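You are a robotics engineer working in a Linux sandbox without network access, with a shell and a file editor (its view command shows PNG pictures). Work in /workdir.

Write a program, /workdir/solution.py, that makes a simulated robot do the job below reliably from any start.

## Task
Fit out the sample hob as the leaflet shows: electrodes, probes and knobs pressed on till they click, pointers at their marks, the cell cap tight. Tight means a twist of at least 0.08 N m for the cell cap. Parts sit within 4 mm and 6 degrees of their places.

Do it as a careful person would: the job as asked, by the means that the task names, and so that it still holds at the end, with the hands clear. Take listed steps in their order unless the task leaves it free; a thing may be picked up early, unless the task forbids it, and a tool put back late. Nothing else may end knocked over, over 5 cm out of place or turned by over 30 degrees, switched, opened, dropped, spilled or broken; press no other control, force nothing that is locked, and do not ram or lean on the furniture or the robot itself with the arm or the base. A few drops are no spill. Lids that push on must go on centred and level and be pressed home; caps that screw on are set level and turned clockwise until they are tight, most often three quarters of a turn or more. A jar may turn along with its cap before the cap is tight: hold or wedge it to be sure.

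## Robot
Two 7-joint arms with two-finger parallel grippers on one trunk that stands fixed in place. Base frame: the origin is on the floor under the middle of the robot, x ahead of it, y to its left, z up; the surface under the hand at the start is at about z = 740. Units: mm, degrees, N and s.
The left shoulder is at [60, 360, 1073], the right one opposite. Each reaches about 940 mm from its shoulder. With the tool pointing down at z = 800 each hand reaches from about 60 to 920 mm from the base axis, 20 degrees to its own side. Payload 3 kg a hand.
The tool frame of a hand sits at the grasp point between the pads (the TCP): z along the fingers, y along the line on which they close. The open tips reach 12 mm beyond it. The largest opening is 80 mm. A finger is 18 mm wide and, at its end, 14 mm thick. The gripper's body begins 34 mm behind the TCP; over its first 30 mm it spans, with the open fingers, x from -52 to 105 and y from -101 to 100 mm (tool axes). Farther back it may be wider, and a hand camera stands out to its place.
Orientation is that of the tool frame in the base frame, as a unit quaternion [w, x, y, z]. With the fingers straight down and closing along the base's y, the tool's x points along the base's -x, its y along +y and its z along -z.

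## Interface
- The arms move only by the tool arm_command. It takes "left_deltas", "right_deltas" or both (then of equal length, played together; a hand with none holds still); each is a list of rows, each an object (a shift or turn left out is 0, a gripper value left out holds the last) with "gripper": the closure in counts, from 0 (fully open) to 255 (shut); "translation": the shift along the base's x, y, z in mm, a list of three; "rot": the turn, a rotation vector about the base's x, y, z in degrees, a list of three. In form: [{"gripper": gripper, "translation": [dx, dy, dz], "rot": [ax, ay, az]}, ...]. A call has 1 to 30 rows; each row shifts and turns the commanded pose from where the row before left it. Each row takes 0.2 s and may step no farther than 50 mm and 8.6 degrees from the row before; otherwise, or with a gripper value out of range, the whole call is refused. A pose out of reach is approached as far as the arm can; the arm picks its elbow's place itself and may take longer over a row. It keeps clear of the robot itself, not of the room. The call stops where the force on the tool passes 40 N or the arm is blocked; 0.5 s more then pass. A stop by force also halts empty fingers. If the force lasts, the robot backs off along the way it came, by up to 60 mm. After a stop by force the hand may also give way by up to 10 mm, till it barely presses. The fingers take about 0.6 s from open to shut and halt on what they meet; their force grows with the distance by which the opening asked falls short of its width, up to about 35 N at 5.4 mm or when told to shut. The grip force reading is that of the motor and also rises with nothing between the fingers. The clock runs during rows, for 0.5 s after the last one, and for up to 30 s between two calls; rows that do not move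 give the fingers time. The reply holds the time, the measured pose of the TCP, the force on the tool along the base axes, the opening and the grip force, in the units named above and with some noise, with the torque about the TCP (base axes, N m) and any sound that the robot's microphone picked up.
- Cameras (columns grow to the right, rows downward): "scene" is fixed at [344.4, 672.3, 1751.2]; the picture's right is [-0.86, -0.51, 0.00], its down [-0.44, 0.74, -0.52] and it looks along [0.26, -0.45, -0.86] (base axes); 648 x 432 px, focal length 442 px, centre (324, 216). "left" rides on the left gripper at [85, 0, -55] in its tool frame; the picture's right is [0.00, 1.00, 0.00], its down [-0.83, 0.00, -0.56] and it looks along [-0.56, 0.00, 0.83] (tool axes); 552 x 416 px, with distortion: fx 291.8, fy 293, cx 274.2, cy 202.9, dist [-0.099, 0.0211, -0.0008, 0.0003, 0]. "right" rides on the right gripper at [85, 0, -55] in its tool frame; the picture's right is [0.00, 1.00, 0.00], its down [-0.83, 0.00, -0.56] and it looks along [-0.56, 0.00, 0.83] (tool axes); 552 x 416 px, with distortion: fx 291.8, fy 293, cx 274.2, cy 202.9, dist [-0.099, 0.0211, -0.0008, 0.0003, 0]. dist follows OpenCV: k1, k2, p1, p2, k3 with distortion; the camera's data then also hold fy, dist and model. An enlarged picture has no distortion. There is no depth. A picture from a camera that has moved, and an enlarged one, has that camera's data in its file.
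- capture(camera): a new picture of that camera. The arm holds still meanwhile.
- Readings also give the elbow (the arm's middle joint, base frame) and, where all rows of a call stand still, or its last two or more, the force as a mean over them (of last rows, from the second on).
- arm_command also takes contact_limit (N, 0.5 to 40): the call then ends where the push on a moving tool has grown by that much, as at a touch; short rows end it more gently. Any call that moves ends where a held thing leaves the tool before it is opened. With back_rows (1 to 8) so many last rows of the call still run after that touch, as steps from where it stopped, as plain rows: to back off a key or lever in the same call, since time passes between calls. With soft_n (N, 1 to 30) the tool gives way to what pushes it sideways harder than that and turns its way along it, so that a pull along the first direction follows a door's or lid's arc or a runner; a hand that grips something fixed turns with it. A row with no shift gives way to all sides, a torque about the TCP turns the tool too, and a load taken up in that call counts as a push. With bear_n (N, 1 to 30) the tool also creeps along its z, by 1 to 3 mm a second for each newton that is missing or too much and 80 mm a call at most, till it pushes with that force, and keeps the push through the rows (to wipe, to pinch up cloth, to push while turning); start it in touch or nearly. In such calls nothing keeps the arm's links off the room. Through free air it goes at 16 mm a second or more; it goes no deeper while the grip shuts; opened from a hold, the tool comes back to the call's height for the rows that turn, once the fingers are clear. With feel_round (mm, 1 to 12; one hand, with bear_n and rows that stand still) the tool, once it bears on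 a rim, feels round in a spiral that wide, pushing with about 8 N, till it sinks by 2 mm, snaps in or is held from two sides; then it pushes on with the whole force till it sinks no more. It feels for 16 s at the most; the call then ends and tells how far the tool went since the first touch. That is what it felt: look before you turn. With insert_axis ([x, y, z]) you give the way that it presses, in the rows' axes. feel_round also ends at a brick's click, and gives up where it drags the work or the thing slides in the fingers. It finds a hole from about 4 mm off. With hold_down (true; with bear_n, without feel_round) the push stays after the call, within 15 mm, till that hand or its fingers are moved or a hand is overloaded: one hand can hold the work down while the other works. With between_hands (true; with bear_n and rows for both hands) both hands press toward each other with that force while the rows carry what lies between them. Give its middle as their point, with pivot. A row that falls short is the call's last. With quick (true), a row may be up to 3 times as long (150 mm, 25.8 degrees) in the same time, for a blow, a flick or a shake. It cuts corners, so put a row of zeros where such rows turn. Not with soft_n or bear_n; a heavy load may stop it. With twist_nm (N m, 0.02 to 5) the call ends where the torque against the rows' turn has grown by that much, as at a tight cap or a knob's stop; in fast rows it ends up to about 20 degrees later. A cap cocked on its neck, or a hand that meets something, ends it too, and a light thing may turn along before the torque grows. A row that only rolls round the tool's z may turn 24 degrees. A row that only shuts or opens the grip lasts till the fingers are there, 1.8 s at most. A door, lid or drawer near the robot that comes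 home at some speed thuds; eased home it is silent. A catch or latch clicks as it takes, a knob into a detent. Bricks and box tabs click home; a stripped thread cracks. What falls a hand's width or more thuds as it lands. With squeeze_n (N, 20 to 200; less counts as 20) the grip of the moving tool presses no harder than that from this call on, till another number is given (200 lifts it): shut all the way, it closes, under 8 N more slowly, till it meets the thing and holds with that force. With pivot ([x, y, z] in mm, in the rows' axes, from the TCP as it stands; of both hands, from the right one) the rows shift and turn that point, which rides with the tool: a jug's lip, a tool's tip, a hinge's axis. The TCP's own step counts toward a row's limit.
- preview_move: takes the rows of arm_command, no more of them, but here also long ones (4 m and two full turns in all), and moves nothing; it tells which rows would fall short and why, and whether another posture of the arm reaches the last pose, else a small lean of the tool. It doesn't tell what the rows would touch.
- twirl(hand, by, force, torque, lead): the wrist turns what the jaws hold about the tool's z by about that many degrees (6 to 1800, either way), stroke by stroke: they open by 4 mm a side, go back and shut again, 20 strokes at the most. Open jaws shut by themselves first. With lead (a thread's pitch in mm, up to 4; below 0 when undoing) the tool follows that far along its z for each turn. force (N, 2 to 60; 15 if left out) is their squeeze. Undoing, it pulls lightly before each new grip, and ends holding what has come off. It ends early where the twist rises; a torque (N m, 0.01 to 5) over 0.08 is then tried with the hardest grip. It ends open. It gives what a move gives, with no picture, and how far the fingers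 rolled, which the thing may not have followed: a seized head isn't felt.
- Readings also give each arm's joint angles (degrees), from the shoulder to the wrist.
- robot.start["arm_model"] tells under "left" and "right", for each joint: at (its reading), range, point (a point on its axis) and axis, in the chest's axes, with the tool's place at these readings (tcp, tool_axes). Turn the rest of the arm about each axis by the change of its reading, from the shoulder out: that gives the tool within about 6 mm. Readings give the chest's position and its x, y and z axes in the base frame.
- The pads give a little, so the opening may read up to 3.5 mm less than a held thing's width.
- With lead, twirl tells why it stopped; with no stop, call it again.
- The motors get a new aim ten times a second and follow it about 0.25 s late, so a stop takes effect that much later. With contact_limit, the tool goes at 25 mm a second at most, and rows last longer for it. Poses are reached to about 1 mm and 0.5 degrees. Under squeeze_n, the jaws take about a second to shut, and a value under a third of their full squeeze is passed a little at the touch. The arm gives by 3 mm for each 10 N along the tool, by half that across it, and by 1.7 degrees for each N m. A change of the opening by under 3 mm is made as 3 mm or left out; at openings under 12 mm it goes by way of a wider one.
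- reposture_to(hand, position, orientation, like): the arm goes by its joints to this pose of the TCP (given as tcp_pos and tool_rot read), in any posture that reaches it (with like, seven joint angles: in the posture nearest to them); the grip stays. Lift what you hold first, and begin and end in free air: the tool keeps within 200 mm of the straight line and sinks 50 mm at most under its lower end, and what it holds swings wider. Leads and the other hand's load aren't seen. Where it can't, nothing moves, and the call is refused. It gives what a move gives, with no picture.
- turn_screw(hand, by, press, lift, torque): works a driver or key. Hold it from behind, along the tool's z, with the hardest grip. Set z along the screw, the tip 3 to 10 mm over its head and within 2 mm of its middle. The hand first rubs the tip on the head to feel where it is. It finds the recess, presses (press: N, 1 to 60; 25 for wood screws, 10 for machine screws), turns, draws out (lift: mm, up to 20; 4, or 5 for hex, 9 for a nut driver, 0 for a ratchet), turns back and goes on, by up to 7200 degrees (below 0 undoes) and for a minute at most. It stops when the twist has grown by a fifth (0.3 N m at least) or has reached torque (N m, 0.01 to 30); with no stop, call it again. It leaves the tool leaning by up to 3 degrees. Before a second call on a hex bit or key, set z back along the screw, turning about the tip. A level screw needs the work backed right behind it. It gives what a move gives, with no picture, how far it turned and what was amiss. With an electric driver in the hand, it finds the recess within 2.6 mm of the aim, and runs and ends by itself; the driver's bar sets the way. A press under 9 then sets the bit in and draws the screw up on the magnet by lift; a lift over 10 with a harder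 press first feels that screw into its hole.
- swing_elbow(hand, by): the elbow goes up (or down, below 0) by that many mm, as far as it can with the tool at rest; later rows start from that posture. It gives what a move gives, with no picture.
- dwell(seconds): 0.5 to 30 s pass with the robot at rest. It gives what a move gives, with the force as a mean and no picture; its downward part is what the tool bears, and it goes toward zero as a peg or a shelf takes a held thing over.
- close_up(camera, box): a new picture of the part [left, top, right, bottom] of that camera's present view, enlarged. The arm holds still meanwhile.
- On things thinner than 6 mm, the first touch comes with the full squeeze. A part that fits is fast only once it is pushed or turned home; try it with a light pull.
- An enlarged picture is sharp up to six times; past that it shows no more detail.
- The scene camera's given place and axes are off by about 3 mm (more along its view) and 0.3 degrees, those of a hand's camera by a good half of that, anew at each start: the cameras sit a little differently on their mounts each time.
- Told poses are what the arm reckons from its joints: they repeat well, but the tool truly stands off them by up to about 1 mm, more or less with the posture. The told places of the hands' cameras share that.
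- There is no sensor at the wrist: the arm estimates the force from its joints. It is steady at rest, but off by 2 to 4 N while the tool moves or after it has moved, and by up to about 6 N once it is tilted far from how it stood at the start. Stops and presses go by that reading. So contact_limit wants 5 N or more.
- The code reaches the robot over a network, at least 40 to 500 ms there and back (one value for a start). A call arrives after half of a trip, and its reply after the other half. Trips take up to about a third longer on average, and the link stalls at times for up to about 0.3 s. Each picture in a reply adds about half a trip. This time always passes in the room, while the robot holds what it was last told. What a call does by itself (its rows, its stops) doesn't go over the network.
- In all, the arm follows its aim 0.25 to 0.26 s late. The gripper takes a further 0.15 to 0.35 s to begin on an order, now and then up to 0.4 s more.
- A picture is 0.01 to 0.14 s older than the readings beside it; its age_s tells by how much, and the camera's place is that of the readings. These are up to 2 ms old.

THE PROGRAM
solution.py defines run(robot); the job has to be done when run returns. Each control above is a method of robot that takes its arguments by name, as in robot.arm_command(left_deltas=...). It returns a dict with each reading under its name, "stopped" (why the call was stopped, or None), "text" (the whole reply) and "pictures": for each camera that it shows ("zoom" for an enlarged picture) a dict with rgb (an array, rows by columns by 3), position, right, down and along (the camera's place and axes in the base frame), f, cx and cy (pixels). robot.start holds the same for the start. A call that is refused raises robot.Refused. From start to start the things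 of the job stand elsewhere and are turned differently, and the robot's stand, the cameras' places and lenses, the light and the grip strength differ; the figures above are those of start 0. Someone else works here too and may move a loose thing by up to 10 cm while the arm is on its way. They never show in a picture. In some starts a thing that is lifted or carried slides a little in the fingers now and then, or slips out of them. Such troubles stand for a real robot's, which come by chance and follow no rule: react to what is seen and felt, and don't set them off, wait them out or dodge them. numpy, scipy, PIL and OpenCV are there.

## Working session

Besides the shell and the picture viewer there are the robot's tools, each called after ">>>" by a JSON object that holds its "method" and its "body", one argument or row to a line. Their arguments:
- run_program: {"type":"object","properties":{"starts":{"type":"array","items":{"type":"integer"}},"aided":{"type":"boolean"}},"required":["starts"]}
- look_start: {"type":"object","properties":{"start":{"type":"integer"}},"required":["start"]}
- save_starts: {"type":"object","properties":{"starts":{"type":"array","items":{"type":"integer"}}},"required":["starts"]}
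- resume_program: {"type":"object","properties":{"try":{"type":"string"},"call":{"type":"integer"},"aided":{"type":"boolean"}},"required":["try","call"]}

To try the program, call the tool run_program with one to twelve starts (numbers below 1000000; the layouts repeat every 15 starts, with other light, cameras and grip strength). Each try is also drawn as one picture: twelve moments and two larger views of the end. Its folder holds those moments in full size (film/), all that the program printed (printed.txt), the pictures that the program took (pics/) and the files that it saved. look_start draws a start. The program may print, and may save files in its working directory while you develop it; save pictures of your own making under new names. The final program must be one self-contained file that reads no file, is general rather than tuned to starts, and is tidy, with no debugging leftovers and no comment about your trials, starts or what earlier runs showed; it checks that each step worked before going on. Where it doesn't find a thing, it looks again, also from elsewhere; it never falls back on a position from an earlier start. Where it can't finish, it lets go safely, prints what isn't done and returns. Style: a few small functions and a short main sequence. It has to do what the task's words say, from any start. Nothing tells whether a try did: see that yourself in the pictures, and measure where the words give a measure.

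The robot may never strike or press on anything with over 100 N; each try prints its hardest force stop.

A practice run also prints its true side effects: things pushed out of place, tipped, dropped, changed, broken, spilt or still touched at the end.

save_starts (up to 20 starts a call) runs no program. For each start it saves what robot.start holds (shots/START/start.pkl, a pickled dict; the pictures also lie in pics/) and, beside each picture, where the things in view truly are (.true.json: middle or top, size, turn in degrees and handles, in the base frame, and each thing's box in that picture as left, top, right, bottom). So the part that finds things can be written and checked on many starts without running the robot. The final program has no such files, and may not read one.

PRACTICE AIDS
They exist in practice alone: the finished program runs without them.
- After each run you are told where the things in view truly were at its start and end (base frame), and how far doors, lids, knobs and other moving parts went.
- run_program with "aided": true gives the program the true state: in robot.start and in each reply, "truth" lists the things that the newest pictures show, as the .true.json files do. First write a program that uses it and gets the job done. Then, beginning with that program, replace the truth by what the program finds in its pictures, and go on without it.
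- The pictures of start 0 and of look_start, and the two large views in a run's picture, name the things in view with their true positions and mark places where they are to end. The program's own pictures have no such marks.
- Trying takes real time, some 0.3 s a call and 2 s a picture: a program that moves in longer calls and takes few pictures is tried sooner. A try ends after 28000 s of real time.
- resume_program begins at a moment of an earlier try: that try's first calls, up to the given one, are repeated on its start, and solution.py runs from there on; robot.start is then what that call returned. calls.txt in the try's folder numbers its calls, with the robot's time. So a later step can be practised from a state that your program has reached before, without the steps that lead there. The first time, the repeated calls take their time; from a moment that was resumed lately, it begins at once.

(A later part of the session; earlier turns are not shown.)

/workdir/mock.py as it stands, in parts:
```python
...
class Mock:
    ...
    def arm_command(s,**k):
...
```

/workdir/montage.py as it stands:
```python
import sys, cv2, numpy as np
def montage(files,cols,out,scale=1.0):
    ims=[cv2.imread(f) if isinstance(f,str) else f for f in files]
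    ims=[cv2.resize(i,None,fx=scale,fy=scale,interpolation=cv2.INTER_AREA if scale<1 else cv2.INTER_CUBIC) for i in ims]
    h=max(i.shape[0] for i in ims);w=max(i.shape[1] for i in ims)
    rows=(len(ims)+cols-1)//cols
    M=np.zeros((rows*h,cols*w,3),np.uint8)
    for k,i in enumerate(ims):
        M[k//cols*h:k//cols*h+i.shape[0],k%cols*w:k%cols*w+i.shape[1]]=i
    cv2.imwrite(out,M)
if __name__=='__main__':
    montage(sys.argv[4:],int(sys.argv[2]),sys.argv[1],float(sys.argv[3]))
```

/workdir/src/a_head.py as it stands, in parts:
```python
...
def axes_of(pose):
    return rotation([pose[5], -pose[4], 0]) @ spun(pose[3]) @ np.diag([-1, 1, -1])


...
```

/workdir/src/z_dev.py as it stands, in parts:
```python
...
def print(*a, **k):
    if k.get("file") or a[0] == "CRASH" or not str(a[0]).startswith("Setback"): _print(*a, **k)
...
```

```bash
cd /workdir && ls runs | tail -15; grep -n "met something" runs/027_start*/log.txt | cut -c1-160; cat x_slip.py
```

```text
025_start5
025_start6
026_start2
026_start3
026_start4
026_start5
026_start6
026_start7
027_start2
027_start3
027_start4
027_start5
027_start6
027_start7
tmp
runs/027_start3/log.txt:257:1465s c615 p171 SETBACK left hand's knob the fingers met something above the left hand's knob
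runs/027_start3/log.txt:261:1495s c627 p173 SETBACK left hand's knob the fingers met something above the left hand's knob
runs/027_start3/log.txt:265:1527s c639 p175 SETBACK left hand's knob the fingers met something above the left hand's knob
runs/027_start4/log.txt:52:345s c138 p30 SETBACK left hand's electrode the fingers met something above the left hand's electrode
runs/027_start4/log.txt:56:377s c150 p32 SETBACK left hand's electrode the fingers met something above the left hand's electrode
runs/027_start4/log.txt:60:407s c162 p34 SETBACK left hand's electrode the fingers met something above the left hand's electrode
runs/027_start5/log.txt:68:476s c177 p38 SETBACK right hand's electrode the fingers met something above the right hand's electrode
runs/027_start5/log.txt:72:521s c190 p40 SETBACK right hand's electrode the fingers met something above the right hand's electrode
runs/027_start5/log.txt:76:566s c203 p42 SETBACK right hand's electrode the fingers met something above the right hand's electrode
runs/027_start6/log.txt:31:175s c78 p21 SETBACK left hand's flame probe the fingers met something above the left hand's flame probe
runs/027_start6/log.txt:35:208s c90 p23 SETBACK left hand's flame probe the fingers met something above the left hand's flame probe
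runs/027_start6/log.txt:39:240s c102 p25 SETBACK left hand's flame probe the fingers met something above the left hand's flame probe
runs/027_start7/log.txt:116:716s c300 p62 SETBACK left hand's centre cap the fingers met something above the left hand's centre cap
runs/027_start7/log.txt:121:750s c314 p65 SETBACK left hand's centre cap the fingers met something above the left hand's centre cap
runs/027_start7/log.txt:126:781s c328 p68 SETBACK left hand's centre cap the fingers met something above the left hand's centre cap
runs/027_start7/log.txt:131:812s c342 p71 SETBACK left hand's centre cap the fingers met something above the left hand's centre cap
NAMES = {'flame probe':'flame probe','electrode':'burner electrode','centre cap':'centre cap','drip pan':'drip pan','crown':'burner crown','flame ring':'flame ring','pan support':'pan support','cell':'igniter cell','cell cap':'cell cap','knob seal':'knob seal','knob':'pointer knob'}
DROPPED = set(); RNG = []
CHANCE = {PROBE: .35, ELECTRODE: .35, CELL: .6, CENTRE_CAP: .5, CELL_CAP: .6, KNOB: .5, SEAL: .25, RING: .2, CROWN: .25, PAN: .2, SUPPORT: .2}
ONLY = ()
def truth_of(part):
    T = [t for t in STATE["reply"].get("truth", []) if t["name"] == NAMES[part.shape.name]]
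    return [(t["centre"], t["tilt"]) for t in T]
_set_down = set_down
def set_down(bench, arm, goal):
    part = arm.load.part
    if not RNG: RNG.append(np.random.default_rng(int(abs(arm.robot.start["pictures"]["scene"]["position"][0]) * 100)))
    if part not in DROPPED and np.linalg.norm(goal.place - part.seat.place) < 1:
        DROPPED.add(part)
        if RNG[0].random() < CHANCE[part.shape]:
            plan = plan_release(arm.load, part.seat, part.shape.turns, bench.relief(part), arm.pose)
            play, k = arm.play, int(RNG[0].integers(0, 5))
            def cut(rows, **g):
                rows = rows[:k + 3]; rows[min(k, len(rows) - 1)]["gripper"] = round(255 * (1 - min(80, arm.opening + 14) / 80)); return play(rows, **g)
            arm.play = cut
            with suppress(Setback): travel(bench, arm, raised(plan.pose, 55))
            del arm.play
            arm.play([{}] * 4)
            note("DROP", part, k)
            raise Setback("dropped on purpose")
    return _set_down(bench, arm, goal)
_examine = examine
def examine(bench, part, middle):
    r = _examine(bench, part, middle); note("TRUTH", truth_of(part)); return r
def persist(bench, job, *parts):
    for tries_left in reversed(range(4)):
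        try:
            job(bench, *parts)
            if parts and parts[0] in SLIPPED and job is fit_part: note("RESULT ok", *parts, 3 - tries_left)
            return
        except Setback as trouble:
            note("SETBACK", *parts, trouble); bench.setbacks += 1
            if "purpose" in str(trouble): SLIPPED.add(parts[0])
            for arm in bench.arms: free_hand(bench, arm)
            if "can't find" in str(trouble): break
    note("RESULT FAILED", *parts)
    if parts[0].shape is CELL_CAP: globals()["screw_on"] = lambda *a: None
    parts[0].seated = True
SLIPPED = set()
```

```bash
cd /workdir && sed -n '288,316p' runs/027_start7/moves.txt | cut -c1-170; sed -n '108,121p' runs/027_start7/log.txt | cut -c1-220
```

```text
364 847 arm_com left 9  [619.5 560.3 979.2] [-1.2 -1.1  1.3] 77.7 0.1 [   6   15  -27  115    9   52 -171] 
365 850 arm_com right 10  [ 877.4 -387.9  836.5] [-1.8  1.6  1.5] 79.8 0.1 [  -8   56    5   78  -42   14 -133] 
367 852 arm_com right 3  [ 918.5 -398.4  790. ] [-2.2  0.2  1.6] 79.8 0.0 [  -9   72    9   57  -38   20 -141] 
368 853 arm_com right 2 6 [ 919.4 -398.1  775.1] [-1.6  0.5  2.2] 79.8 0.0 [  -8   74    9   55  -38   20 -141] 
369 855 arm_com right 1  [ 919.2 -398.2  775.2] [-1.8  0.5 -0.1] 65.1 39.6 [  -8   74    9   55  -38   20 -140] 
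371 857 arm_com right 2  [ 919.3 -398.1  795. ] [-0.9  1.1 -1.2] 65.1 39.5 [  -9   71    9   58  -38   20 -140] 
372 861 arm_com right 15  [810.6 -21.5 884.9] [-1.   1.1  0.1] 65.1 40.2 [  23   53    4   72  -47   36 -106] 
374 862 arm_com right 1  [811.5 -21.9 876.5] [-1.1  1.4 -0.3] 65.1 39.7 [  24   54    4   71  -47   36 -105] 
375 867 arm_com right 18 6 [811.9 -22.1 838. ] [-0.5  0.7  4.5] 65.1 39.6 [  24   58    2   70  -49   33 -102] 
376 868 arm_com right 1  [811.8 -21.6 837.8] [-1.9  1.2  7.8] 78.0 0.0 [  24   59    2   70  -49   33 -102] 
377 869 arm_com right 2  [811.9 -22.3 865.5] [-2.1  1.   0.2] 78.0 0.2 [  24   55    3   71  -48   34 -103] 
378 871 arm_com right 5  [770.  -10.7 897.8] [-0.8  0.4 -0.3] 78.0 0.0 [ 26  46   3  83 -50  34 -99] 
380 875 arm_com right 14  [ 692.1 -458.9  832.8] [-0.5  1.8  0.5] 78.0 0.1 [ -27   36   19  106  -17   40 -163] 
382 878 arm_com right 3  [ 690.8 -459.   773. ] [-0.5  0.6  1.1] 23.1 0.1 [ -25   43   17  105  -20   35 -161] 
383 879 arm_com right 2 6 [ 692.6 -458.8  758.4] [-0.2  0.2  1.5] 23.1 0.1 [ -25   45   16  104  -21   34 -161] 
384 880 arm_com right 1  [ 692.5 -458.9  758.4] [0.1 0.3 1.2] 11.9 40.4 [ -25   45   16  104  -21   34 -161] 
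386 882 arm_com right 2  [ 692.4 -458.8  777.9] [-0.2  1.6 -2.8] 11.9 39.5 [ -25   43   17  104  -20   36 -161] 
387 883 arm_com right 3  [ 691.8 -458.3  879. ] [-0.1  1.2  0.1] 25.9 0.0 [ -29   31   22  107  -16   45 -164] 
388 885 arm_com right 4  [ 692.  -458.1  879.1] [-1.   0.8  0.4] 25.9 0.1 [ -29   32   22  106  -16   45 -164] 
389 886 arm_com left 3  [619.7 559.9 979.5] [-1.1 -0.9  1.5] 77.7 0.0 [   6   15  -27  115    8   52 -171] 
390 887 arm_com left 1  [619.7 559.9 979.5] [-1.1 -0.9  1.5] 77.7 0.1 [   6   15  -27  115    8   52 -171] 
391 888 arm_com left 1  [619.6 559.7 994.4] [-0.4  0.4  0. ] 77.7 0.0 [   6   14  -27  114    8   54 -170] 
392 889 arm_com right 3  [ 692.1 -458.1  879.2] [-0.7  1.   0.7] 25.9 0.1 [ -29   32   22  106  -16   45 -164] 
393 890 arm_com right 1  [ 692.1 -458.1  879.2] [-0.7  1.   0.7] 37.8 0.1 [ -29   32   22  106  -16   45 -164] 
394 892 arm_com right 3  [ 692.1 -457.9  924.1] [ 0.2  0.7 -1.4] 37.8 0.0 [ -30   27   23  106  -14   50 -165] 
395 894 arm_com right 6  [ 688.8 -418.8  909.1] [-0.9  0.7  1. ] 80.1 0.0 [ -26   22   18  126  -27    9 -160] 
397 898 arm_com right 15  [ 662.1 -468.6  896.2] [0.5 1.3 0.1] 80.1 0.1 [-14  20   4 125   0  20 -96] 
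399 904 arm_com right 5  [ 665.2 -420.5  832.8] [-0.6  1.4  1. ] 80.1 0.0 [-10  30   4 114  -4  36 -93] 
401 906 arm_com right 3  [ 664.9 -420.5  772.3] [-0.3  0.6  2. ] 22.8 0.0 [-10  38   4 113  -5  29 -92] 
687s c283 p58 PLAN left hand's drip pan [646.2 401.3 739.7] 3.0 [577.6 401.3 756.7 -90.    0.    0. ] 19 left
692s c287 p59 HELD left hand's drip pan [-4.1 -0.7 -0.4] [-0.1 -0.1 -0. ] 0.82 open 2.8 39.6
697s c290 p60 HELD left hand's drip pan [-0.   0.   1.7] [1.1 0.2 0. ] 0.6 open 2.8 39.6
703s c292 p60 DOWN left hand's drip pan -0.32 entry 45.0 [ 0.8 -0.1 -0.3 -0.2  0.2  0. ] [-1.1 -0.8  3.6]
708s c296 p61 SEAT left hand's drip pan [ 0.6 -0.5 -0. ] 0.66 [ 0.5 -0.5  0.1] 0.19 0.67 0
708s c296 p61 RESULT ok left hand's drip pan 1
712s c298 p62 LOC left hand's centre cap [0.3 1.5 0. ] 0.82
712s c298 p62 PLAN left hand's centre cap [607.2 265.4 740. ] 6.0 [ 607.2  265.4  755.5 -180.     0.     0. ] 40 left
716s c300 p62 SETBACK left hand's centre cap the fingers met something above the left hand's centre cap
729s c310 p64 TRUTH [([607.0, 266.0, 748.0], 0), ([811.0, -22.0, 828.0], 0)]
729s c310 p64 EXAM left hand's centre cap [607.2 265.4 748. ] [607.  265.2 739.8] 0.17 0.63
747s c312 p65 LOC left hand's centre cap [0.2 0.2 0. ] 0.85
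747s c312 p65 PLAN left hand's centre cap [607.1 265.4 739.7] 6.0 [ 607.1  265.4  755.2 -180.     0.     0. ] 40 left
750s c314 p65 SETBACK left hand's centre cap the fingers met something above the left hand's centre cap
```

```bash
cd /workdir && sed -n '128,140p' runs/027_start4/moves.txt | cut -c1-170; echo; sed -n '66,80p' runs/027_start6/moves.txt | cut -c1-170; sed -n '46,52p' runs/027_start4/log.txt | cut -c1-220;  sed -n '26,31p' runs/027_start6/log.txt | cut -c1-220
```

```text
163 408 arm_com left 3  [690.5 197.8 831.2] [ 0.3  0.9 -1.1] 28.6 0.0 [   2   48   14   82   -6   71 -163] 
164 409 arm_com left 1  [690.5 197.8 831.3] [ 0.3  0.6 -1.7] 40.6 0.1 [   2   48   14   82   -6   71 -163] 
165 411 arm_com left 3  [690.5 198.1 876.2] [ 0.  -1.1 -3.2] 40.6 0.1 [   2   44   15   82   -6   75 -163] 
166 412 arm_com right 3  [ 619.2 -359.7 1025.6] [ 1.1 -1.  -0.7] 55.9 0.0 [ -14    5   14  120   -1   56 -164] 
167 413 arm_com right 1  [ 619.2 -359.7 1025.6] [ 1.1 -1.  -0.7] 67.8 0.0 [ -14    5   14  120   -1   56 -164] 
168 414 arm_com right 1  [ 619.2 -359.8 1040.6] [ 0.5 -1.1 -1.9] 67.8 0.1 [ -14    4   14  119   -1   58 -164] 
169 417 arm_com left 10  [620.2 559.5 979.8] [ 0.9  0.6 -0.9] 40.6 0.1 [ -22   14    3  115   -1   52 -165] 
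170 420 arm_com right 13  [575.2  51.2 855. ] [ 1.7  0.7 -0.7] 79.9 0.2 [  23   35   18  106  -30   39 -105] 
172 422 arm_com right 2  [586.7  52.5 811.1] [ 3.   0.1 -0.9] 22.8 0.0 [  24   41   16  102  -33   36 -103] 
173 424 arm_com right 3 6 [587.1  51.1 782.2] [ 1.9 -1.2 -1.2] 22.8 0.2 [  25   44   15  101  -34   34 -102] 
174 425 arm_com right 1  [587.   51.3 782.1] [ 2.  -1.1 -1.2] 10.0 23.4 [  25   44   15  101  -34   34 -102] 
175 426 arm_com right 2  [587.   51.1 802.4] [ 1.7 -0.3 -1.4] 10.0 23.0 [  24   42   16  102  -33   35 -103] 
176 428 arm_com right 3  [627.   35.9 887.5] [ 2.4 -0.6 -2. ] 24.1 0.0 [  18   36   20   98  -28   43 -114] 

90 208 arm_com left 2 6 [619.  150.7 773.3] [ 1.4 -2.   2.8] 25.8 0.1 [ 72  55 -54 121 -62  -8 -55] STOP
91 210 arm_com left 3  [619.  150.6 773.4] [ 1.5 -1.9  2.5] 25.8 0.1 [ 72  55 -54 121 -62  -8 -55] 
92 211 arm_com left 1  [618.8 151.1 773.5] [ 1.  -1.8  2.3] 37.8 0.0 [ 72  55 -54 121 -62  -8 -55] 
93 212 arm_com left 3  [618.9 151.1 818.6] [ 2.  -2.2  1.2] 37.8 0.1 [ 70  44 -52 124 -64  -2 -61] 
94 213 arm_com right 3  [ 619.7 -359.9 1010. ] [-0.8 -0.5  1.2] 79.4 0.0 [ 56  10 -57 121  11  54  -8] 
95 214 arm_com right 1  [ 619.7 -360.  1010. ] [-0.8 -0.5  1.2] 79.4 0.0 [ 56  10 -57 121  11  54  -8] 
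96 215 arm_com right 1  [ 619.4 -359.5 1024.8] [-1.5 -1.7  0.1] 79.4 0.1 [ 56   8 -58 120   9  56  -7] 
97 217 arm_com left 10  [605.9 160.2 885.8] [ 0.5 -0.6  0.2] 80.0 0.0 [  -1   19   16  134  -37    3 -151] 
99 221 arm_com left 15  [607.7 200.6 877. ] [ 1.8 -0.3 -0.6] 80.0 0.1 [  6  18   9 133  -7  15 -89] 
101 239 arm_com left 11  [618.3 151.6 775. ] [ 0.7 -2.8  1.7] 25.3 0.0 [ 72  55 -55 120 -70  -9 -48] 
102 240 arm_com left 2 6 [618.3 150.8 773.7] [ 0.3 -1.4  1.9] 25.3 0.0 [ 71  54 -54 120 -70  -7 -48] STOP
103 241 arm_com left 3  [618.4 150.8 773.8] [ 0.2 -1.6  1.6] 25.3 0.0 [ 71  54 -54 120 -70  -7 -48] 
104 242 arm_com left 1  [618.4 150.8 773.8] [ 0.2 -1.7  1. ] 37.2 0.1 [ 71  54 -54 120 -70  -7 -48] 
105 243 arm_com left 3  [618.4 151.2 818.6] [ 1.4 -2.3  0.7] 37.2 0.2 [ 68  42 -51 124 -70   0 -56] 
106 244 arm_com right 3  [ 619.5 -359.9 1025.1] [-0.2 -1.3  1.3] 79.4 0.1 [ 56   8 -58 120   9  56  -7] 
283s c121 p25 FELL left hand's electrode [750.7 212.9 860. ]
294s c130 p27 TRUTH [([684.0, 198.0, 804.0], 91)]
294s c130 p27 EXAM left hand's electrode [750.7 212.9 819.2] [783.9 222.8 809. ] 109.66 0.25
326s c136 p30 TRUTH [([684.0, 198.0, 804.0], 91)]
326s c136 p30 EXAM left hand's electrode [685.  200.9 803.2] [663.7 202.  804. ] 91.01 0.63
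326s c136 p30 PLAN left hand's electrode [663.7 202.  804. ] 48.69 [ 690.6  197.7  814.1 -180.   -20.     0. ] 28.24 left
345s c138 p30 SETBACK left hand's electrode the fingers met something above the left hand's electrode
121s c70 p18 TRUTH [([625.0, 154.0, 746.0], 89)]
121s c70 p18 EXAM left hand's flame probe [708.3 193.2 819.5] [678.6 175.4 817.7] 121.55 0.18
155s c76 p21 TRUTH [([625.0, 154.0, 746.0], 89)]
155s c76 p21 EXAM left hand's flame probe [628.  157.2 761.9] [643.3 163.3 745.4] 88.9 0.67
155s c76 p21 PLAN left hand's flame probe [643.3 163.3 745.4] 57.12 [ 618.8  151.3  758.7 -160.    37.6   13.7] 25.65 left
175s c78 p21 SETBACK left hand's flame probe the fingers met something above the left hand's flame probe
```

```bash
cd /workdir && awk '$1>=296 && $1<=316' runs/027_start7/moves.txt | cut -c1-170; echo; awk '$1>=135 && $1<=140' runs/027_start4/moves.txt | cut -c1-170; echo;  awk '$1>=76 && $1<=79' runs/027_start6/moves.txt | cut -c1-170; ls runs/027_start7 | head -20; grep -n "^30[01]\b" runs/027_start7/calls.txt | cut -c1-600
```

```text
297 712 arm_com left 16  [606.6 264.1 829.4] [-1.  -0.2  0.2] 79.8 0.1 [  10   24    0  126    0   30 -170] 
299 714 arm_com left 2  [607.3 265.7 776.9] [-0.6 -1.5  0.9] 39.5 0.0 [   9   31    1  125    0   24 -170] 
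300 716 arm_com left 3 6 [607.6 265.8 775.3] [ 0.2 -1.3  0.3] 39.5 0.0 [   9   32    1  124   -1   24 -170] STOP
301 717 arm_com left 3  [607.5 265.4 775.3] [ 0.3 -1.2  1. ] 39.5 0.0 [   9   32    1  125   -1   24 -169] 
302 718 arm_com left 1  [607.5 265.5 775.3] [ 0.3 -1.1  1. ] 51.8 0.1 [   9   32    1  125   -1   24 -169] 
303 720 arm_com left 3  [607.  265.2 820.2] [-0.1 -2.  -0.3] 51.8 0.1 [   8   25    2  126   -1   28 -169] 
304 721 arm_com right 3  [ 620.3 -360.1  995.4] [-0.5  2.6  0.2] 79.8 0.1 [ -30    8   30  121   -5   52 -161] 
305 722 arm_com right 1  [ 620.3 -360.1  995.4] [-0.4  2.6  0.2] 79.8 0.2 [ -30    8   30  121   -5   52 -161] 
306 723 arm_com right 1  [ 620.2 -360.  1010.6] [-0.6  1.  -0.1] 79.8 0.1 [ -30    7   31  120   -4   54 -162] 
307 725 arm_com left 6  [587.7 269.1 878.2] [-3.1  1.6 -0.4] 79.8 0.1 [   8   14    0  145   -7   -4 -174] 
309 729 arm_com left 15  [582.9 304.2 870.5] [-2.4 -0.7 -0.4] 79.8 0.0 [  22   14  -14  142   19   11 -109] 
311 747 arm_com left 14  [606.7 265.7 829.3] [-0.7 -0.6  0.9] 79.8 0.0 [  11   24   -1  126    1   30 -171] 
313 749 arm_com left 2  [607.5 265.7 776.4] [-1.3 -0.1  1. ] 39.5 0.0 [  12   31   -2  124    2   25 -172] 
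314 750 arm_com left 3 6 [607.5 265.6 774.9] [-1.3 -1.1  0.5] 39.5 0.0 [  12   32   -2  124    2   25 -171] STOP
315 752 arm_com left 3  [607.5 265.5 774.8] [-1.4 -0.8  1.2] 39.5 0.0 [  12   32   -2  124    2   25 -172] 
316 753 arm_com left 1  [607.5 265.5 774.9] [-1.3 -0.9  1.2] 51.8 0.1 [  12   32   -2  124    2   25 -172] 

135 326 arm_com left 15  [662.6 246.3 935. ] [-0.5  0.9 -1.3] 80.1 0.0 [  8  16   3 124   0  25 -94] 
137 344 arm_com left 14  [690.5 197.8 832. ] [ 0.2  0.2 -2.2] 27.9 0.0 [   2   47   14   82   -6   71 -163] 
138 345 arm_com left 2 6 [690.5 198.1 831.2] [ 0.9  0.7 -2.8] 27.7 0.1 [   2   47   14   82   -6   71 -163] STOP
139 346 arm_com left 3  [690.5 198.1 831.2] [ 0.7  0.6 -2.9] 27.7 0.0 [   2   47   14   82   -6   71 -163] 
140 348 arm_com left 1  [690.5 198.1 831.2] [ 0.4  0.  -2.5] 39.8 0.1 [   2   47   14   82   -6   71 -163] 

77 174 arm_com left 11  [618.9 150.8 774.3] [-0.3 -1.   1.4] 26.2 0.1 [ 73  55 -54 124 -48  -9 -68] 
78 175 arm_com left 2 6 [618.7 151.2 773.1] [ 1.8 -1.3  2.9] 26.2 0.0 [ 73  56 -54 124 -48 -10 -68] STOP
79 176 arm_com left 3  [618.8 151.1 773.2] [ 1.6 -1.2  2.5] 26.2 0.1 [ 73  56 -54 124 -48 -10 -68] 
calls.txt
film
film.png
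fits.pkl
log.txt
moves.txt
pics
printed.txt
solution.py
v1.pkl
v10.pkl
v100.pkl
v101.pkl
v102.pkl
v103.pkl
v104.pkl
v105.pkl
v106.pkl
v107.pkl
v108.pkl
300:300 715.7 s arm_command
301:301 717.0 s arm_command
```

```bash
cd /workdir && cat > solution.py <<'EOF'
import numpy as np
def run(robot):
    def go(rows, **k):
        r = robot.arm_command(left_deltas=rows, **k)
        print(len(rows), k, r["left_tcp_pos"], r["left_wrist_force"], (r["stopped"] or "")[:200])
        return r
    down = lambda d, n: [{"translation": [0, 0, -d]}] * n
    def reset(r):
        z = r["left_tcp_pos"][2]
        go(down(-(829 - z) / 2, 2))
        return go(down(26, 2))
    r = go(down(7, 3), contact_limit=6)
    r = go(down(6, 3), contact_limit=6)
    r = reset(r)
    r = go(down(7, 3), contact_limit=6)
    r = reset(r)
    r = go(down(2, 10), contact_limit=6)
    r = reset(r)
    r = go([{}] * 2 + down(7, 3), contact_limit=6)
    r = reset(r)
    r = go(down(7, 3), contact_limit=8)
    r = reset(r)
    r = go(down(7, 3), contact_limit=10)
    r = reset(r)
    r = go(down(1, 2) + down(6, 3), contact_limit=6)
EOF
```

```text
(no output)
```

>>> {"method": "resume_program", "body": {
  "try": "027_start7",
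  "call": 299
}}

```text
start 7: the program ran to its end; ended at 739 s after 20 calls; force stops 0; side effects: hob knob0 is still touched; picture: runs/028_start7/film.png
truly, at the start (base frame, mm): drip pan middle [615.0, 436.0, 747.0], turned -90.0 degrees; burner crown middle [850.0, 614.0, 753.0], turned -57.0 degrees; flame ring middle [707.0, 597.0, 746.0], turned -91.0 degrees; centre cap middle [607.0, 266.0, 748.0], turned -61.0 degrees; pan support middle [817.0, 440.0, 769.0], turned -89.0 degrees; knob seal middle [562.0, 569.0, 743.0], turned -95.0 degrees; drip pan middle [653.0, -255.0, 747.0], turned -87.0 degrees; burner crown middle [918.0, -399.0, 753.0], turned -64.0 degrees; flame ring middle [700.0, -421.0, 746.0], turned -104.0 degrees; centre cap middle [575.0, -76.0, 748.0], turned -99.0 degrees; pan support middle [835.0, -232.0, 769.0], turned -92.0 degrees; knob seal middle [582.0, -401.0, 743.0], turned -78.0 degrees; igniter cell middle [588.0, 100.0, 769.0], turned -90.0 degrees; burner electrode middle [588.0, 195.0, 767.0], turned -90.0 degrees; flame probe middle [588.0, 150.0, 767.0], turned -90.0 degrees; pointer knob middle [603.0, 325.0, 751.0], turned -79.0 degrees
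truly, at the end (base frame, mm): drip pan middle [811.0, 221.0, 805.0], turned -101.0 degrees; burner crown middle [850.0, 614.0, 753.0], turned -57.0 degrees; flame ring middle [707.0, 597.0, 746.0], turned -91.0 degrees; centre cap middle [607.0, 266.0, 748.0], turned -61.0 degrees; pan support middle [817.0, 440.0, 769.0], turned -89.0 degrees; knob seal middle [562.0, 569.0, 743.0], turned -95.0 degrees; drip pan middle [809.0, -21.0, 805.0], turned -132.0 degrees; burner crown middle [918.0, -399.0, 753.0], turned -64.0 degrees; flame ring middle [700.0, -421.0, 746.0], turned -104.0 degrees; centre cap middle [811.0, -22.0, 828.0], turned -27.0 degrees; pan support middle [835.0, -232.0, 769.0], turned -92.0 degrees; knob seal middle [582.0, -401.0, 743.0], turned -78.0 degrees; igniter cell middle [588.0, 101.0, 769.0], turned 105.0 degrees; burner electrode middle [832.0, 222.0, 822.0], turned 179.0 degrees; flame probe middle [789.0, 222.0, 822.0], turned -105.0 degrees; pointer knob middle [601.0, 313.0, 751.0], turned -98.0 degrees
3 {'contact_limit': 6} [607.4, 265.8, 775.3] [0.6, -1.4, -0.5] stopped in row 2 (left hand): the force on the tool changed by as much as was asked; the commanded pose now lies on the row's line, as far along as the tool got
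3 {'contact_limit': 6} [607.6, 265.7, 775.3] [0.9, -1.6, 1.0] stopped in row 2 (left hand): the force on the tool changed by as much as was asked; the commanded pose now lies on the row's line, as far along as the tool got
2 {} [607.1, 265.5, 828.8] [-0.9, -1.1, 0.7] 
2 {} [607.5, 265.0, 778.0] [-1.9, -2.3, -0.5] 
3 {'contact_limit': 6} [607.7, 265.4, 775.3] [1.3, -1.5, 0.1] stopped in row 2 (left hand): the force on the tool changed by as much as was asked; the commanded pose now lies on the row's line, as far along as the tool got
2 {} [607.3, 265.8, 828.7] [0.1, -0.9, 0.5] 
2 {} [607.1, 265.4, 777.3] [-0.4, -2.1, 1.3] 
10 {'contact_limit': 6} [607.6, 265.1, 775.2] [0.6, -1.3, -0.1] stopped in row 4 (left hand): the force on the tool changed by as much as was asked; the commanded pose now lies on the row's line, as far along as the tool got
2 {} [607.7, 266.2, 828.2] [-0.6, -0.9, 0.1] 
2 {} [607.9, 265.2, 776.8] [0.3, -1.7, 0.0] 
5 {'contact_limit': 6} [607.6, 265.4, 775.1] [-0.6, -2.2, 1.1] stopped in row 4 (left hand): the force on the tool changed by as much as was asked; the commanded pose now lies on the row's line, as far along as the tool got
2 {} [607.6, 265.7, 828.7] [0.6, -1.7, -0.9] 
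2 {} [607.8, 265.3, 776.5] [-0.8, -1.4, 0.5] 
3 {'contact_limit': 8} [607.9, 265.0, 775.2] [-0.8, -1.1, 0.7] stopped in row 2 (left hand): the force on the tool changed by as much as was asked; the commanded pose now lies on the row's line, as far along as the tool got
2 {} [607.0, 265.6, 828.2] [-0.7, -1.5, -0.2] 
2 {} [607.7, 265.8, 776.9] [-1.4, -1.2, 0.7] 
3 {'contact_limit': 10} [607.5, 265.8, 775.0] [-1.1, -3.0, 1.2] stopped in row 2 (left hand): the force on the tool changed by as much as was asked; the commanded pose now lies on the row's line, as far along as the tool got
2 {} [607.5, 265.9, 828.5] [-0.4, -2.2, 0.4] 
2 {} [607.8, 265.2, 777.3] [0.3, -1.2, 0.3] 
5 {'contact_limit': 6} [607.8, 265.0, 775.0] [-0.5, -1.5, 0.8] stopped in row 4 (left hand): the force on the tool changed by as much as was asked; the commanded pose now lies on the row's line, as far along as the tool got
```

```bash
cd /workdir && ./build.sh && cat > t19.py <<'EOF'
import numpy as np
src = "".join(open(f"src/{n}").read() for n in ["a_head.py","b_vision.py","c_arm.py","d_bench.py","e_find.py","f_job.py"])
exec(src)
np.set_printoptions(precision=1, suppress=True)
def tool(pose, p): return (np.array(p) - pose[:3]) @ axes_of(pose)
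pose = np.array([618.7,151.2,773.1,-160,37.6,13.7])
for name, p in dict(cell=(588,100,794), el=(588,195,789), holder=(588,150,756), hobedge=(650,150,798), hobedge2=(650,170,798), shaft=(685,175,819), neck=(685,100,810)).items():
    print(name, tool(pose, p))
pose = np.array([690.5,197.8,831.2,-180,-20,0])
print(tool(pose,(685,175,819)))
EOF
python t19.py; sed -n '62,68p' runs/027_start5/log.txt | cut -c1-200; awk '$1>=175 && $1<=178' runs/027_start5/moves.txt | cut -c1-170; sed -n '1,27p' runs/027_start6/log.txt | cut -c1-150 | grep -v FIT
```

```text
1501 solution.py
cell [-22.1  37.6 -45.8]
el [ -0.4 -51.7 -21.1]
holder [-33.4  -9.4  -5.7]
hobedge [38.2 11.8 -0.4]
hobedge2 [43.5 -7.   4. ]
shaft [83.5  0.3 10.1]
neck [58.  70.8  0.5]
[-1.  22.8 13.3]
400s c165 p33 EXAM right hand's electrode [629.8  -1.  761.7] [615.4  18.6 788.5] 80.24 0.33
433s c171 p36 TRUTH [([832.0, 222.0, 822.0], 0)]
433s c171 p36 EXAM right hand's electrode [682.  161.  820.1] [687.4 172.7 799.1] 4.59 0.43
451s c175 p38 TRUTH [([832.0, 222.0, 822.0], 0)]
451s c175 p38 EXAM right hand's electrode [577.   26.  762.1] [590.2   4.7 760.3] 107.58 0.57
451s c175 p38 PLAN right hand's electrode [590.2   4.7 760.3] 83.85 [575.2  29.4 765.3 -50.   19.3 -23. ] 28.46 right
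476s c177 p38 SETBACK right hand's electrode the fingers met something above the right hand's electrode
176 474 arm_com right 28  [574.3  27.9 790. ] [ 2.1 -1.7 -0.3] 28.2 0.0 [ 89  61 -51 102  21  40  86] 
177 476 arm_com right 3 6 [575.2  29.3 770.4] [ 1.3 -1.4 -1. ] 28.3 0.1 [ 88  63 -50 101  22  40  88] STOP
178 477 arm_com left 3  [620.2 559.7 994.8] [2.  0.5 0.9] 31.8 0.1 [ -5  13 -16 114   5  54 -23] 
64s c32 p12 LOC left hand's cell [-1.5  2.   0. ] 0.6
64s c32 p12 PLAN left hand's cell [588.4 100.  744. ] 0.0 [588.4 100.  796.   -0.    0.    0. ] 26 left
78s c39 p13 LOC left hand's cell cap [0.5 1.  0. ] 0.79
78s c39 p13 PUSH [949.4 394.1 740. ] 3.0 [924.  360.9 790.  190.   35.5   6.3]
84s c43 p14 LOC left hand's cell cap [ 0.7 -2.8  0. ] 0.83
84s c43 p14 PUSH [946.6 423.1 740. ] 2.57 [924.1 395.3 795.1 180.   32.    0. ]
88s c46 p15 LOC left hand's cell cap [ 4.6 -2.7 -0. ] 0.73
97s c50 p15 DOWN left hand's cell -0.2 entry 16.0 [ 0.5 -0.2 -0.2 -0.1  0.1  0.1] [ 0.   0.  -0.5]
101s c54 p16 LOC left hand's flame probe [-2.  2. -0.] 0.86
101s c54 p16 PLAN left hand's flame probe [587.7 150.  746. ] 3.0 [ 587.7  150.   780.5 -180.     0.     0. ] 23 left
108s c59 p16   ! heard: thud
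110s c60 p16 DROP left hand's flame probe 2
110s c60 p16 SETBACK left hand's flame probe dropped on purpose
111s c61 p16 FELL left hand's flame probe [708.3 193.2 853.5]
121s c70 p18 TRUTH [([625.0, 154.0, 746.0], 89)]
121s c70 p18 EXAM left hand's flame probe [708.3 193.2 819.5] [678.6 175.4 817.7] 121.55 0.18
```

```bash
cd /workdir && grep -n "electrode" runs/027_start3/log.txt | grep -E "EXAM|FELL|SETBACK|RESULT" | cut -c1-170 | head -24; echo; grep -A1 -E "TRUTH" runs/027_start7/log.txt | grep -B1 "hand's cell " | cut -c1-150 | tail -24; echo; grep -E "right hand's knob seal" runs/027_start5/log.txt | cut -c1-170 | head -14
```

```text
34:146s c81 p20 SETBACK left hand's electrode dropped on purpose
35:147s c82 p20 FELL left hand's electrode [750.6 213.6 861.5]
37:158s c91 p22 EXAM left hand's electrode [750.6 213.6 819.8] [784.4 224.2 812.6] 107.15 0.3
39:191s c97 p25 EXAM left hand's electrode [721.  204.6 811.6] [700.6 205.1 803.9] 86.16 0.51
41:210s c101 p27 EXAM left hand's electrode [583.   75.6 759.4] [579.   43.7 771.3] 61.39 0.34
43:229s c105 p29 EXAM left hand's electrode [688.  174.6 819.8] [686.1 175.1 794.6] 0.36 0.6
45:246s c109 p31 EXAM left hand's electrode [688.   21.6 817.3] [687.5  23.8 824.8] 174.99 0.37
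47:274s c115 p34 EXAM left hand's electrode [601.   61.  753.6] [589.3  49.7 746.5] 0.24 0.52
49:293s c119 p36 EXAM left hand's electrode [700.   22.  803.7] [687.2  24.5 828.9] 177.58 0.41
51:322s c125 p39 EXAM left hand's electrode [520.  742.  759.3] [519.3 730.4 745.2] 44.01 0.27
53:342s c129 p41 EXAM left hand's electrode [604.  274.  753.5] [582.4 262.1 744. ] 84.78 0.37
55:359s c133 p43 EXAM left hand's electrode [526.  532.  762.2] [516.3 493.3 744.2] 90.42 0.32
57:377s c137 p45 EXAM left hand's electrode [664.  586.  762.2] [670.6 593.7 751.9] 21.21 0.37
60:419s c145 p48 EXAM left hand's electrode [679.  163.  819.8] [687.2 174.3 808.5] 3.1 0.37
62:436s c149 p50 EXAM left hand's electrode [697.  193.  817.4] [686.7 172.3 797.1] 16.78 0.4
64:455s c153 p52 EXAM left hand's electrode [820.  223.  811.5] [808.2 222.1 817.2] 109.97 0.32
66:485s c159 p55 EXAM left hand's electrode [700.  181.  820.2] [686.4 174.2 795.6] 4.25 0.44
68:510s c165 p58 EXAM left hand's electrode [676.  580.  761.8] [663.4 592.4 734.8] 11.47 0.38
70:527s c169 p60 EXAM left hand's electrode [634.  607.  753.6] [652.4 604.5 773.4] 29.56 0.34
72:545s c173 p62 EXAM left hand's electrode [703.  580.  762.2] [706.8 583.1 745.4] 49.83 0.36
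74:564s c177 p64 EXAM left hand's electrode [943.  436.  753.5] [935.7 447.8 747.9] 8.09 0.4
76:589s c183 p67 EXAM left hand's electrode [580.   31.  745.8] [593.5  42.6 802.9] 163.86 0.36
78:608s c187 p69 EXAM left hand's electrode [673.   19.  811.6] [686.7  23.3 827.9] 174.95 0.41
80:626s c191 p71 EXAM left hand's electrode [610.  115.  762.2] [604.6  89.5 738.5] 30.83 0.32

1243s c525 p124 EXAM left hand's cell [820.  235.  813.7] [830.8 233.7 861.1] 176.17 0.44
1273s c531 p127 TRUTH [([571.0, 65.0, 751.0], 90)]
1273s c531 p127 EXAM left hand's cell [790.  223.  822.7] [786.3 246.3 855.5] 134.97 0.39
1291s c535 p129 TRUTH [([571.0, 65.0, 751.0], 90)]
1291s c535 p129 EXAM left hand's cell [622.  307.  765.5] [609.2 319.4 793.8] 179.64 0.37
1310s c539 p131 TRUTH [([571.0, 65.0, 751.0], 90)]
1310s c539 p131 EXAM left hand's cell [919.  448.  762.3] [935.7 460.2 795.9] 168.56 0.27
1335s c545 p134 TRUTH [([571.0, 65.0, 751.0], 90)]
1335s c545 p134 EXAM left hand's cell [919.  463.  765.5] [931.  464.9 741.4] 4.16 0.3
1356s c549 p136 TRUTH [([571.0, 65.0, 751.0], 90)]
1356s c549 p136 EXAM left hand's cell [781.  250.  820.3] [780.8 250.7 891. ] 154.55 0.38
1374s c553 p138 TRUTH [([571.0, 65.0, 751.0], 90)]
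1374s c553 p138 EXAM left hand's cell [940.  460.  755.7] [934.5 466.3 742. ] 4.46 0.31
1395s c557 p140 TRUTH [([571.0, 65.0, 751.0], 90)]
1395s c557 p140 EXAM left hand's cell [826.  256.  820.3] [823.5 244.9 875.6] 175.58 0.45
1422s c563 p143 TRUTH [([571.0, 65.0, 751.0], 90)]
1422s c563 p143 EXAM left hand's cell [790.  -23.  822.7] [788.5 -22.6 805.2] 2.34 0.38
1442s c567 p145 TRUTH [([571.0, 65.0, 751.0], 90)]
1442s c567 p145 EXAM left hand's cell [817.  -62.  823.5] [811.5 -77.5 888.5] 162.04 0.53
--
1487s c592 p149 TRUTH []
1487s c592 p149 EXAM left hand's cell cap [913.  420.2 753.2] [908.4 423.7 753. ] 91.64 0.19
1514s c598 p152 TRUTH []
1514s c598 p152 EXAM left hand's cell cap [940.  453.2 753.2] [939.6 454.4 739.6] 0.22 0.65

1301s c502 p125 LOC right hand's knob seal [0.9 0.  0. ] 0.81
1301s c502 p125 PLAN right hand's knob seal [ 593.  -397.5  740. ] 0.0 [ 593.  -397.5  753.3   45.     0.     0. ] 58 right
1306s c506 p126 HELD right hand's knob seal [-0.8 -1.1 -0.9] [-0.2 -0.2 -0. ] 0.72 open 40.0 20.9
1310s c509 p126 DROP right hand's knob seal 2
1310s c509 p126 SETBACK right hand's knob seal dropped on purpose
1315s c513 p126 FELL right hand's knob seal [ 621.7 -271.5  842. ]
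1327s c519 p128 EXAM right hand's knob seal [ 621.7 -271.5  743.2] [ 626.1 -268.6  784.7] 28.69 0.04
1343s c525 p131 EXAM right hand's knob seal [ 763.  -106.5  815.8] [757.4 -97.9 822.4] 45.87 0.2
1354s c529 p133 EXAM right hand's knob seal [724.  -61.5 815.9] [737.2 -67.2 839.2] 40.45 0.11
1365s c533 p135 EXAM right hand's knob seal [589.  -19.5 751.4] [592.2  -5.  748.6] 37.27 0.18
1383s c539 p138 EXAM right hand's knob seal [772.  133.  815.8] [782.2 135.2 844.1] 37.93 0.17
1394s c543 p140 EXAM right hand's knob seal [757.  139.  815.8] [768.3 137.6 814.3] 59.19 0.17
1405s c547 p142 EXAM right hand's knob seal [823.  130.  815.8] [810.6 127.5 809.4] 50.92 0.2
1416s c551 p144 EXAM right hand's knob seal [781.  127.  815.8] [787.8 129.1 811.8] 52.65 0.21
```

```bash
cd /workdir && cat t18.py; cat off.py; cat show.py
```

```text
# wide-search test set: overview pictures of runs with injected drops
from off import *
import re
HOB=Block(np.array([775,100,798.]),0,(125,215));RACK=Block(np.array([588,100,744.]),0,(20,125))
FIX=[(NECK,(685,100,798)),(SHAFT,(685,175,798)),(SHAFT,(685,25,798)),(BURNER,(810,222,798)),(BURNER,(810,-22,798)),(CELL_HOLDER,(588,100,744))]+[(ROD_HOLDER,(588,y,744)) for y in (5,50,150,195)]
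def bench_from(p,c,shape):
    b=Bench([],HOB,RACK,[Thing(s,np.array(q,float)) for s,q in FIX])
    for t in p['truth']:
        s=[k for k,x in TN.items() if x==t['name']]
        if s and np.linalg.norm(t['centre']-c)>2 and t['tilt']<5: b.things.append(Thing(SH[s[0]],np.array(t['centre'])-[0,0,HT(SH[s[0]])/2]))
    for y in (5,50,150,195):
        if abs(y-c[1])>70 and not any(t.shape.slender and abs(t.place[1]-y)<3 for t in b.things): b.things.append(Thing(PROBE,np.array([588,y,746.])))
    return b
def wide_cases():
    import t13
    for run,n,sh,c,tilt,near in t13.cases(): yield run,n,SH[sh.name],c,tilt
    for run,ns,sh,c,tilt in [('025_start2',[23],ELECTRODE,(637,207,745),91),('025_start6',[19],PROBE,(614,181,746),91),('025_start5',[20],ELECTRODE,(682,201,804),91),('026_start2',[23],ELECTRODE,(623,205,746),91),('026_start2',[28,37],ELECTRODE,(690,279,804),91),('026_start4',[20],PROBE,(619,168,748),81),('026_start7',[20],ELECTRODE,(705,206,804),91),('026_start3',[23],ELECTRODE,(712,202,804),91),('026_start6',range(19,52),PROBE,(636,160,758),50),('026_start5',range(20,24),ELECTRODE,None,91)]:
        for n in ns:
            p=P(run,n)
            if 'dist' in p:
                if c is None: c=min([t['centre'] for t in p['truth'] if t['name']==TN[sh.name] and t['tilt']>20])
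                v=V(run,n);uv=v.project(np.array(c,float))
                if (uv>20).all() and uv[0]<530 and uv[1]<400: yield run,n,sh,np.array(c,float),tilt
def cands(b,v,shape):
    x,y=(v.eye+v.axes[2]*(745-v.eye[2])/v.axes[2][2])[:2];found=[]
    for t in b.things: v.blot(v.clear,t.outline(1),BL)
    tint=v.colour(list(shape.stripes)[-1])
    for corner in grid(np.arange(max(520,x-210),x+210,60),np.arange(y-270,y+270,60)):
        spots=b.floor(corner+grid(np.arange(0,60,3),np.arange(0,60,3)))
        found.append(best_of(match_pose([v],shape,spots,22.5,2),1)[0])
    return best_of(found,9)
def one(a):
    run,n,sh,c,tilt=a;sh=SH[sh];t=time.time();g=cands(bench_from(P(run,n),c,sh),V(run,n),sh)
    m=[Thing(sh,p,a).middle for s,p,a in g];d=[np.linalg.norm((q-c)[:2]) for q in m];k=next((i for i,x in enumerate(d) if x<18),-1)
    return k,f"{run[1:3]}.{run[9:]}:{n} {sh.name[:9]} {c} t{tilt} rank {k} "+(f"s{g[k][0]:.3f} d{d[k]:.0f} " if k>=0 else '')+(str([(round(float(x[0]),3),*q[:2].astype(int).tolist()) for x,q in zip(g[:3],m)]) if k else '')+f" {time.time()-t:.0f}s"
def main(sel=lambda a:True):
    from multiprocessing import Pool
    with Pool(2) as p: R=p.map(one,[(r,n,s.name,c,t) for r,n,s,c,t in wide_cases() if sel((r,n,s,c,t))],1)
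    print([k for k,_ in R]);print('\n'.join(l for k,l in R if k))
if __name__=='__main__': BL=float(sys.argv[1]);main(lambda a:a[0]>'024' or a[2].slender)
import pickle,numpy as np,cv2,json,glob,time,sys
exec(''.join(open(f).read() for f in sorted(glob.glob('src/[a-f]_*.py'))))
from montage import montage
np.set_printoptions(precision=1,suppress=True,linewidth=200)
SH={s.name:s for s in globals().values() if isinstance(s,Shape)} if 0 else {s.name:s for s in list(globals().values()) if isinstance(s,Shape)}
def note(*a): print(*[round(float(x),2) if isinstance(x,(float,np.floating)) else x for x in a])
def P(r,n): return pickle.load(open(f'runs/{r}/v{n}.pkl','rb'))
def V(r,n):
    p=P(r,n);return View(p,p['pose'],float(p['opening']),p['mount'],p['mat'])
def FITS(r): return pickle.load(open(f'runs/{r}/fits.pkl','rb'))
def draw(v,items,scale=1.5,label=''):
    im=cv2.resize((255*(np.clip(v.rgb[...,::-1],0,255)/255)**.85).astype(np.uint8),None,fx=scale,fy=scale,interpolation=cv2.INTER_CUBIC if scale>=1 else cv2.INTER_AREA)
    for it in items:
        shape,place=it[:2];ax=it[2] if len(it)>2 else np.eye(3)
        pts,_=visible_rims(v,shape,place,ax)
        for u in (v.project(place+pts@ax.T)+.5)*scale-.5: cv2.circle(im,(int(round(u[0])),int(round(u[1]))),1 if scale>.75 else 0,(255,0,255),-1)
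    cv2.putText(im,str(label),(4,16),0,.5,(0,255,255),2)
    return im
class FakeArm:
    side='x'
    def __init__(s,v): s.v=v;s.pose=v.pose;s.opening=v.opening
    def look(s,*a): return s.v
    def reading(s,n): return 0
TN={'flame probe':'flame probe','electrode':'burner electrode','centre cap':'centre cap','drip pan':'drip pan','crown':'burner crown','flame ring':'flame ring','pan support':'pan support','cell':'igniter cell','cell cap':'cell cap','knob seal':'knob seal','knob':'pointer knob'}
def HT(s): return 58 if s is SUPPORT else s.height
def truth_near(p,shape,at):
    T=[t for t in p['truth'] or [] if t['name']==TN[shape.name]]
    if not T: return None
    t=min(T,key=lambda t:np.linalg.norm(np.array(t['centre'])-at))
    return t if np.linalg.norm(np.array(t['centre'])-at)<45 else None
def held_cases(runs):
    import re
    for r in runs:
        F=FITS(r);first=False
        for l in open(f'runs/{r}/log.txt'):
            if ' PLAN ' in l: first=True
            m=re.match(r'\d+s c\d+ p(\d+) HELD (.*?) \((\w+) hand\) \[(.*?)\] \[(.*?)\]',l)
            if m and first:
                first=False;n=int(m[1]);f=[f for f in F if n in f['views']][-1];p=P(r,n);T=axes_of(p['pose'])
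                d=np.array(m[4].split(),float);w=np.array(m[5].split(),float)
                place=f['place']-T@d;axes=rotation(T@w).T@f['axes'];sh=SH[m[2]]
                yield r,n,sh,m[3],p,place,axes,d,w,f['q']
from off import *
a=sys.argv[1:];o=dict(x.split('=') for x in a if '=' in x);ims=[]
for x in a:
    if '=' in x: continue
    if '_' in x: run=x;F=FITS(run) if glob.glob(f'runs/{run}/fits.pkl') else [];continue
    n=int(x);its=[(SH[f['shape']],f['place'],f['axes']) for f in F if n in f['views']] if int(o.get('m',1)) else []
    ims.append(draw(V(run,n),its[-1:],float(o.get('s',.8)),run.split('start')[1]+':'+x))
montage(ims,int(o.get('c',3)),'m.png')
```

```bash
cd /workdir && grep -E "EXAM left hand's cell " runs/027_start7/log.txt | head -8 | cut -c1-140; python show.py 027_start3 23 24 25 027_start7 115 116 117 027_start5 129 c=4 s=.8 2>&1 | tail -3
```

```text
1034s c479 p102 EXAM left hand's cell [619.3 100.5 764.7] [599.5  89.6 740.8] 13.69 0.36
1059s c485 p105 EXAM left hand's cell [568.   64.5 746.7] [594.7  65.2 750.3] 89.79 0.52
1078s c489 p107 EXAM left hand's cell [799.  226.5 820.3] [795.4 223.1 869.1] 164.58 0.44
1098s c493 p109 EXAM left hand's cell [799.  -22.5 820.3] [796.6 -30.  869.7] 160.97 0.44
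1126s c499 p112 EXAM left hand's cell [610.  268.  764.7] [611.7 269.  786.7] 175.7 0.31
1146s c503 p114 EXAM left hand's cell [778.  235.  820.3] [781.9 230.5 800.8] 11.79 0.39
1170s c509 p117 EXAM left hand's cell [520.  766.  762.3] [531.4 746.1 739.7] 89.81 0.38
1191s c513 p119 EXAM left hand's cell [607.  319.  762.3] [601.6 337.4 785.5] 138.64 0.45
```

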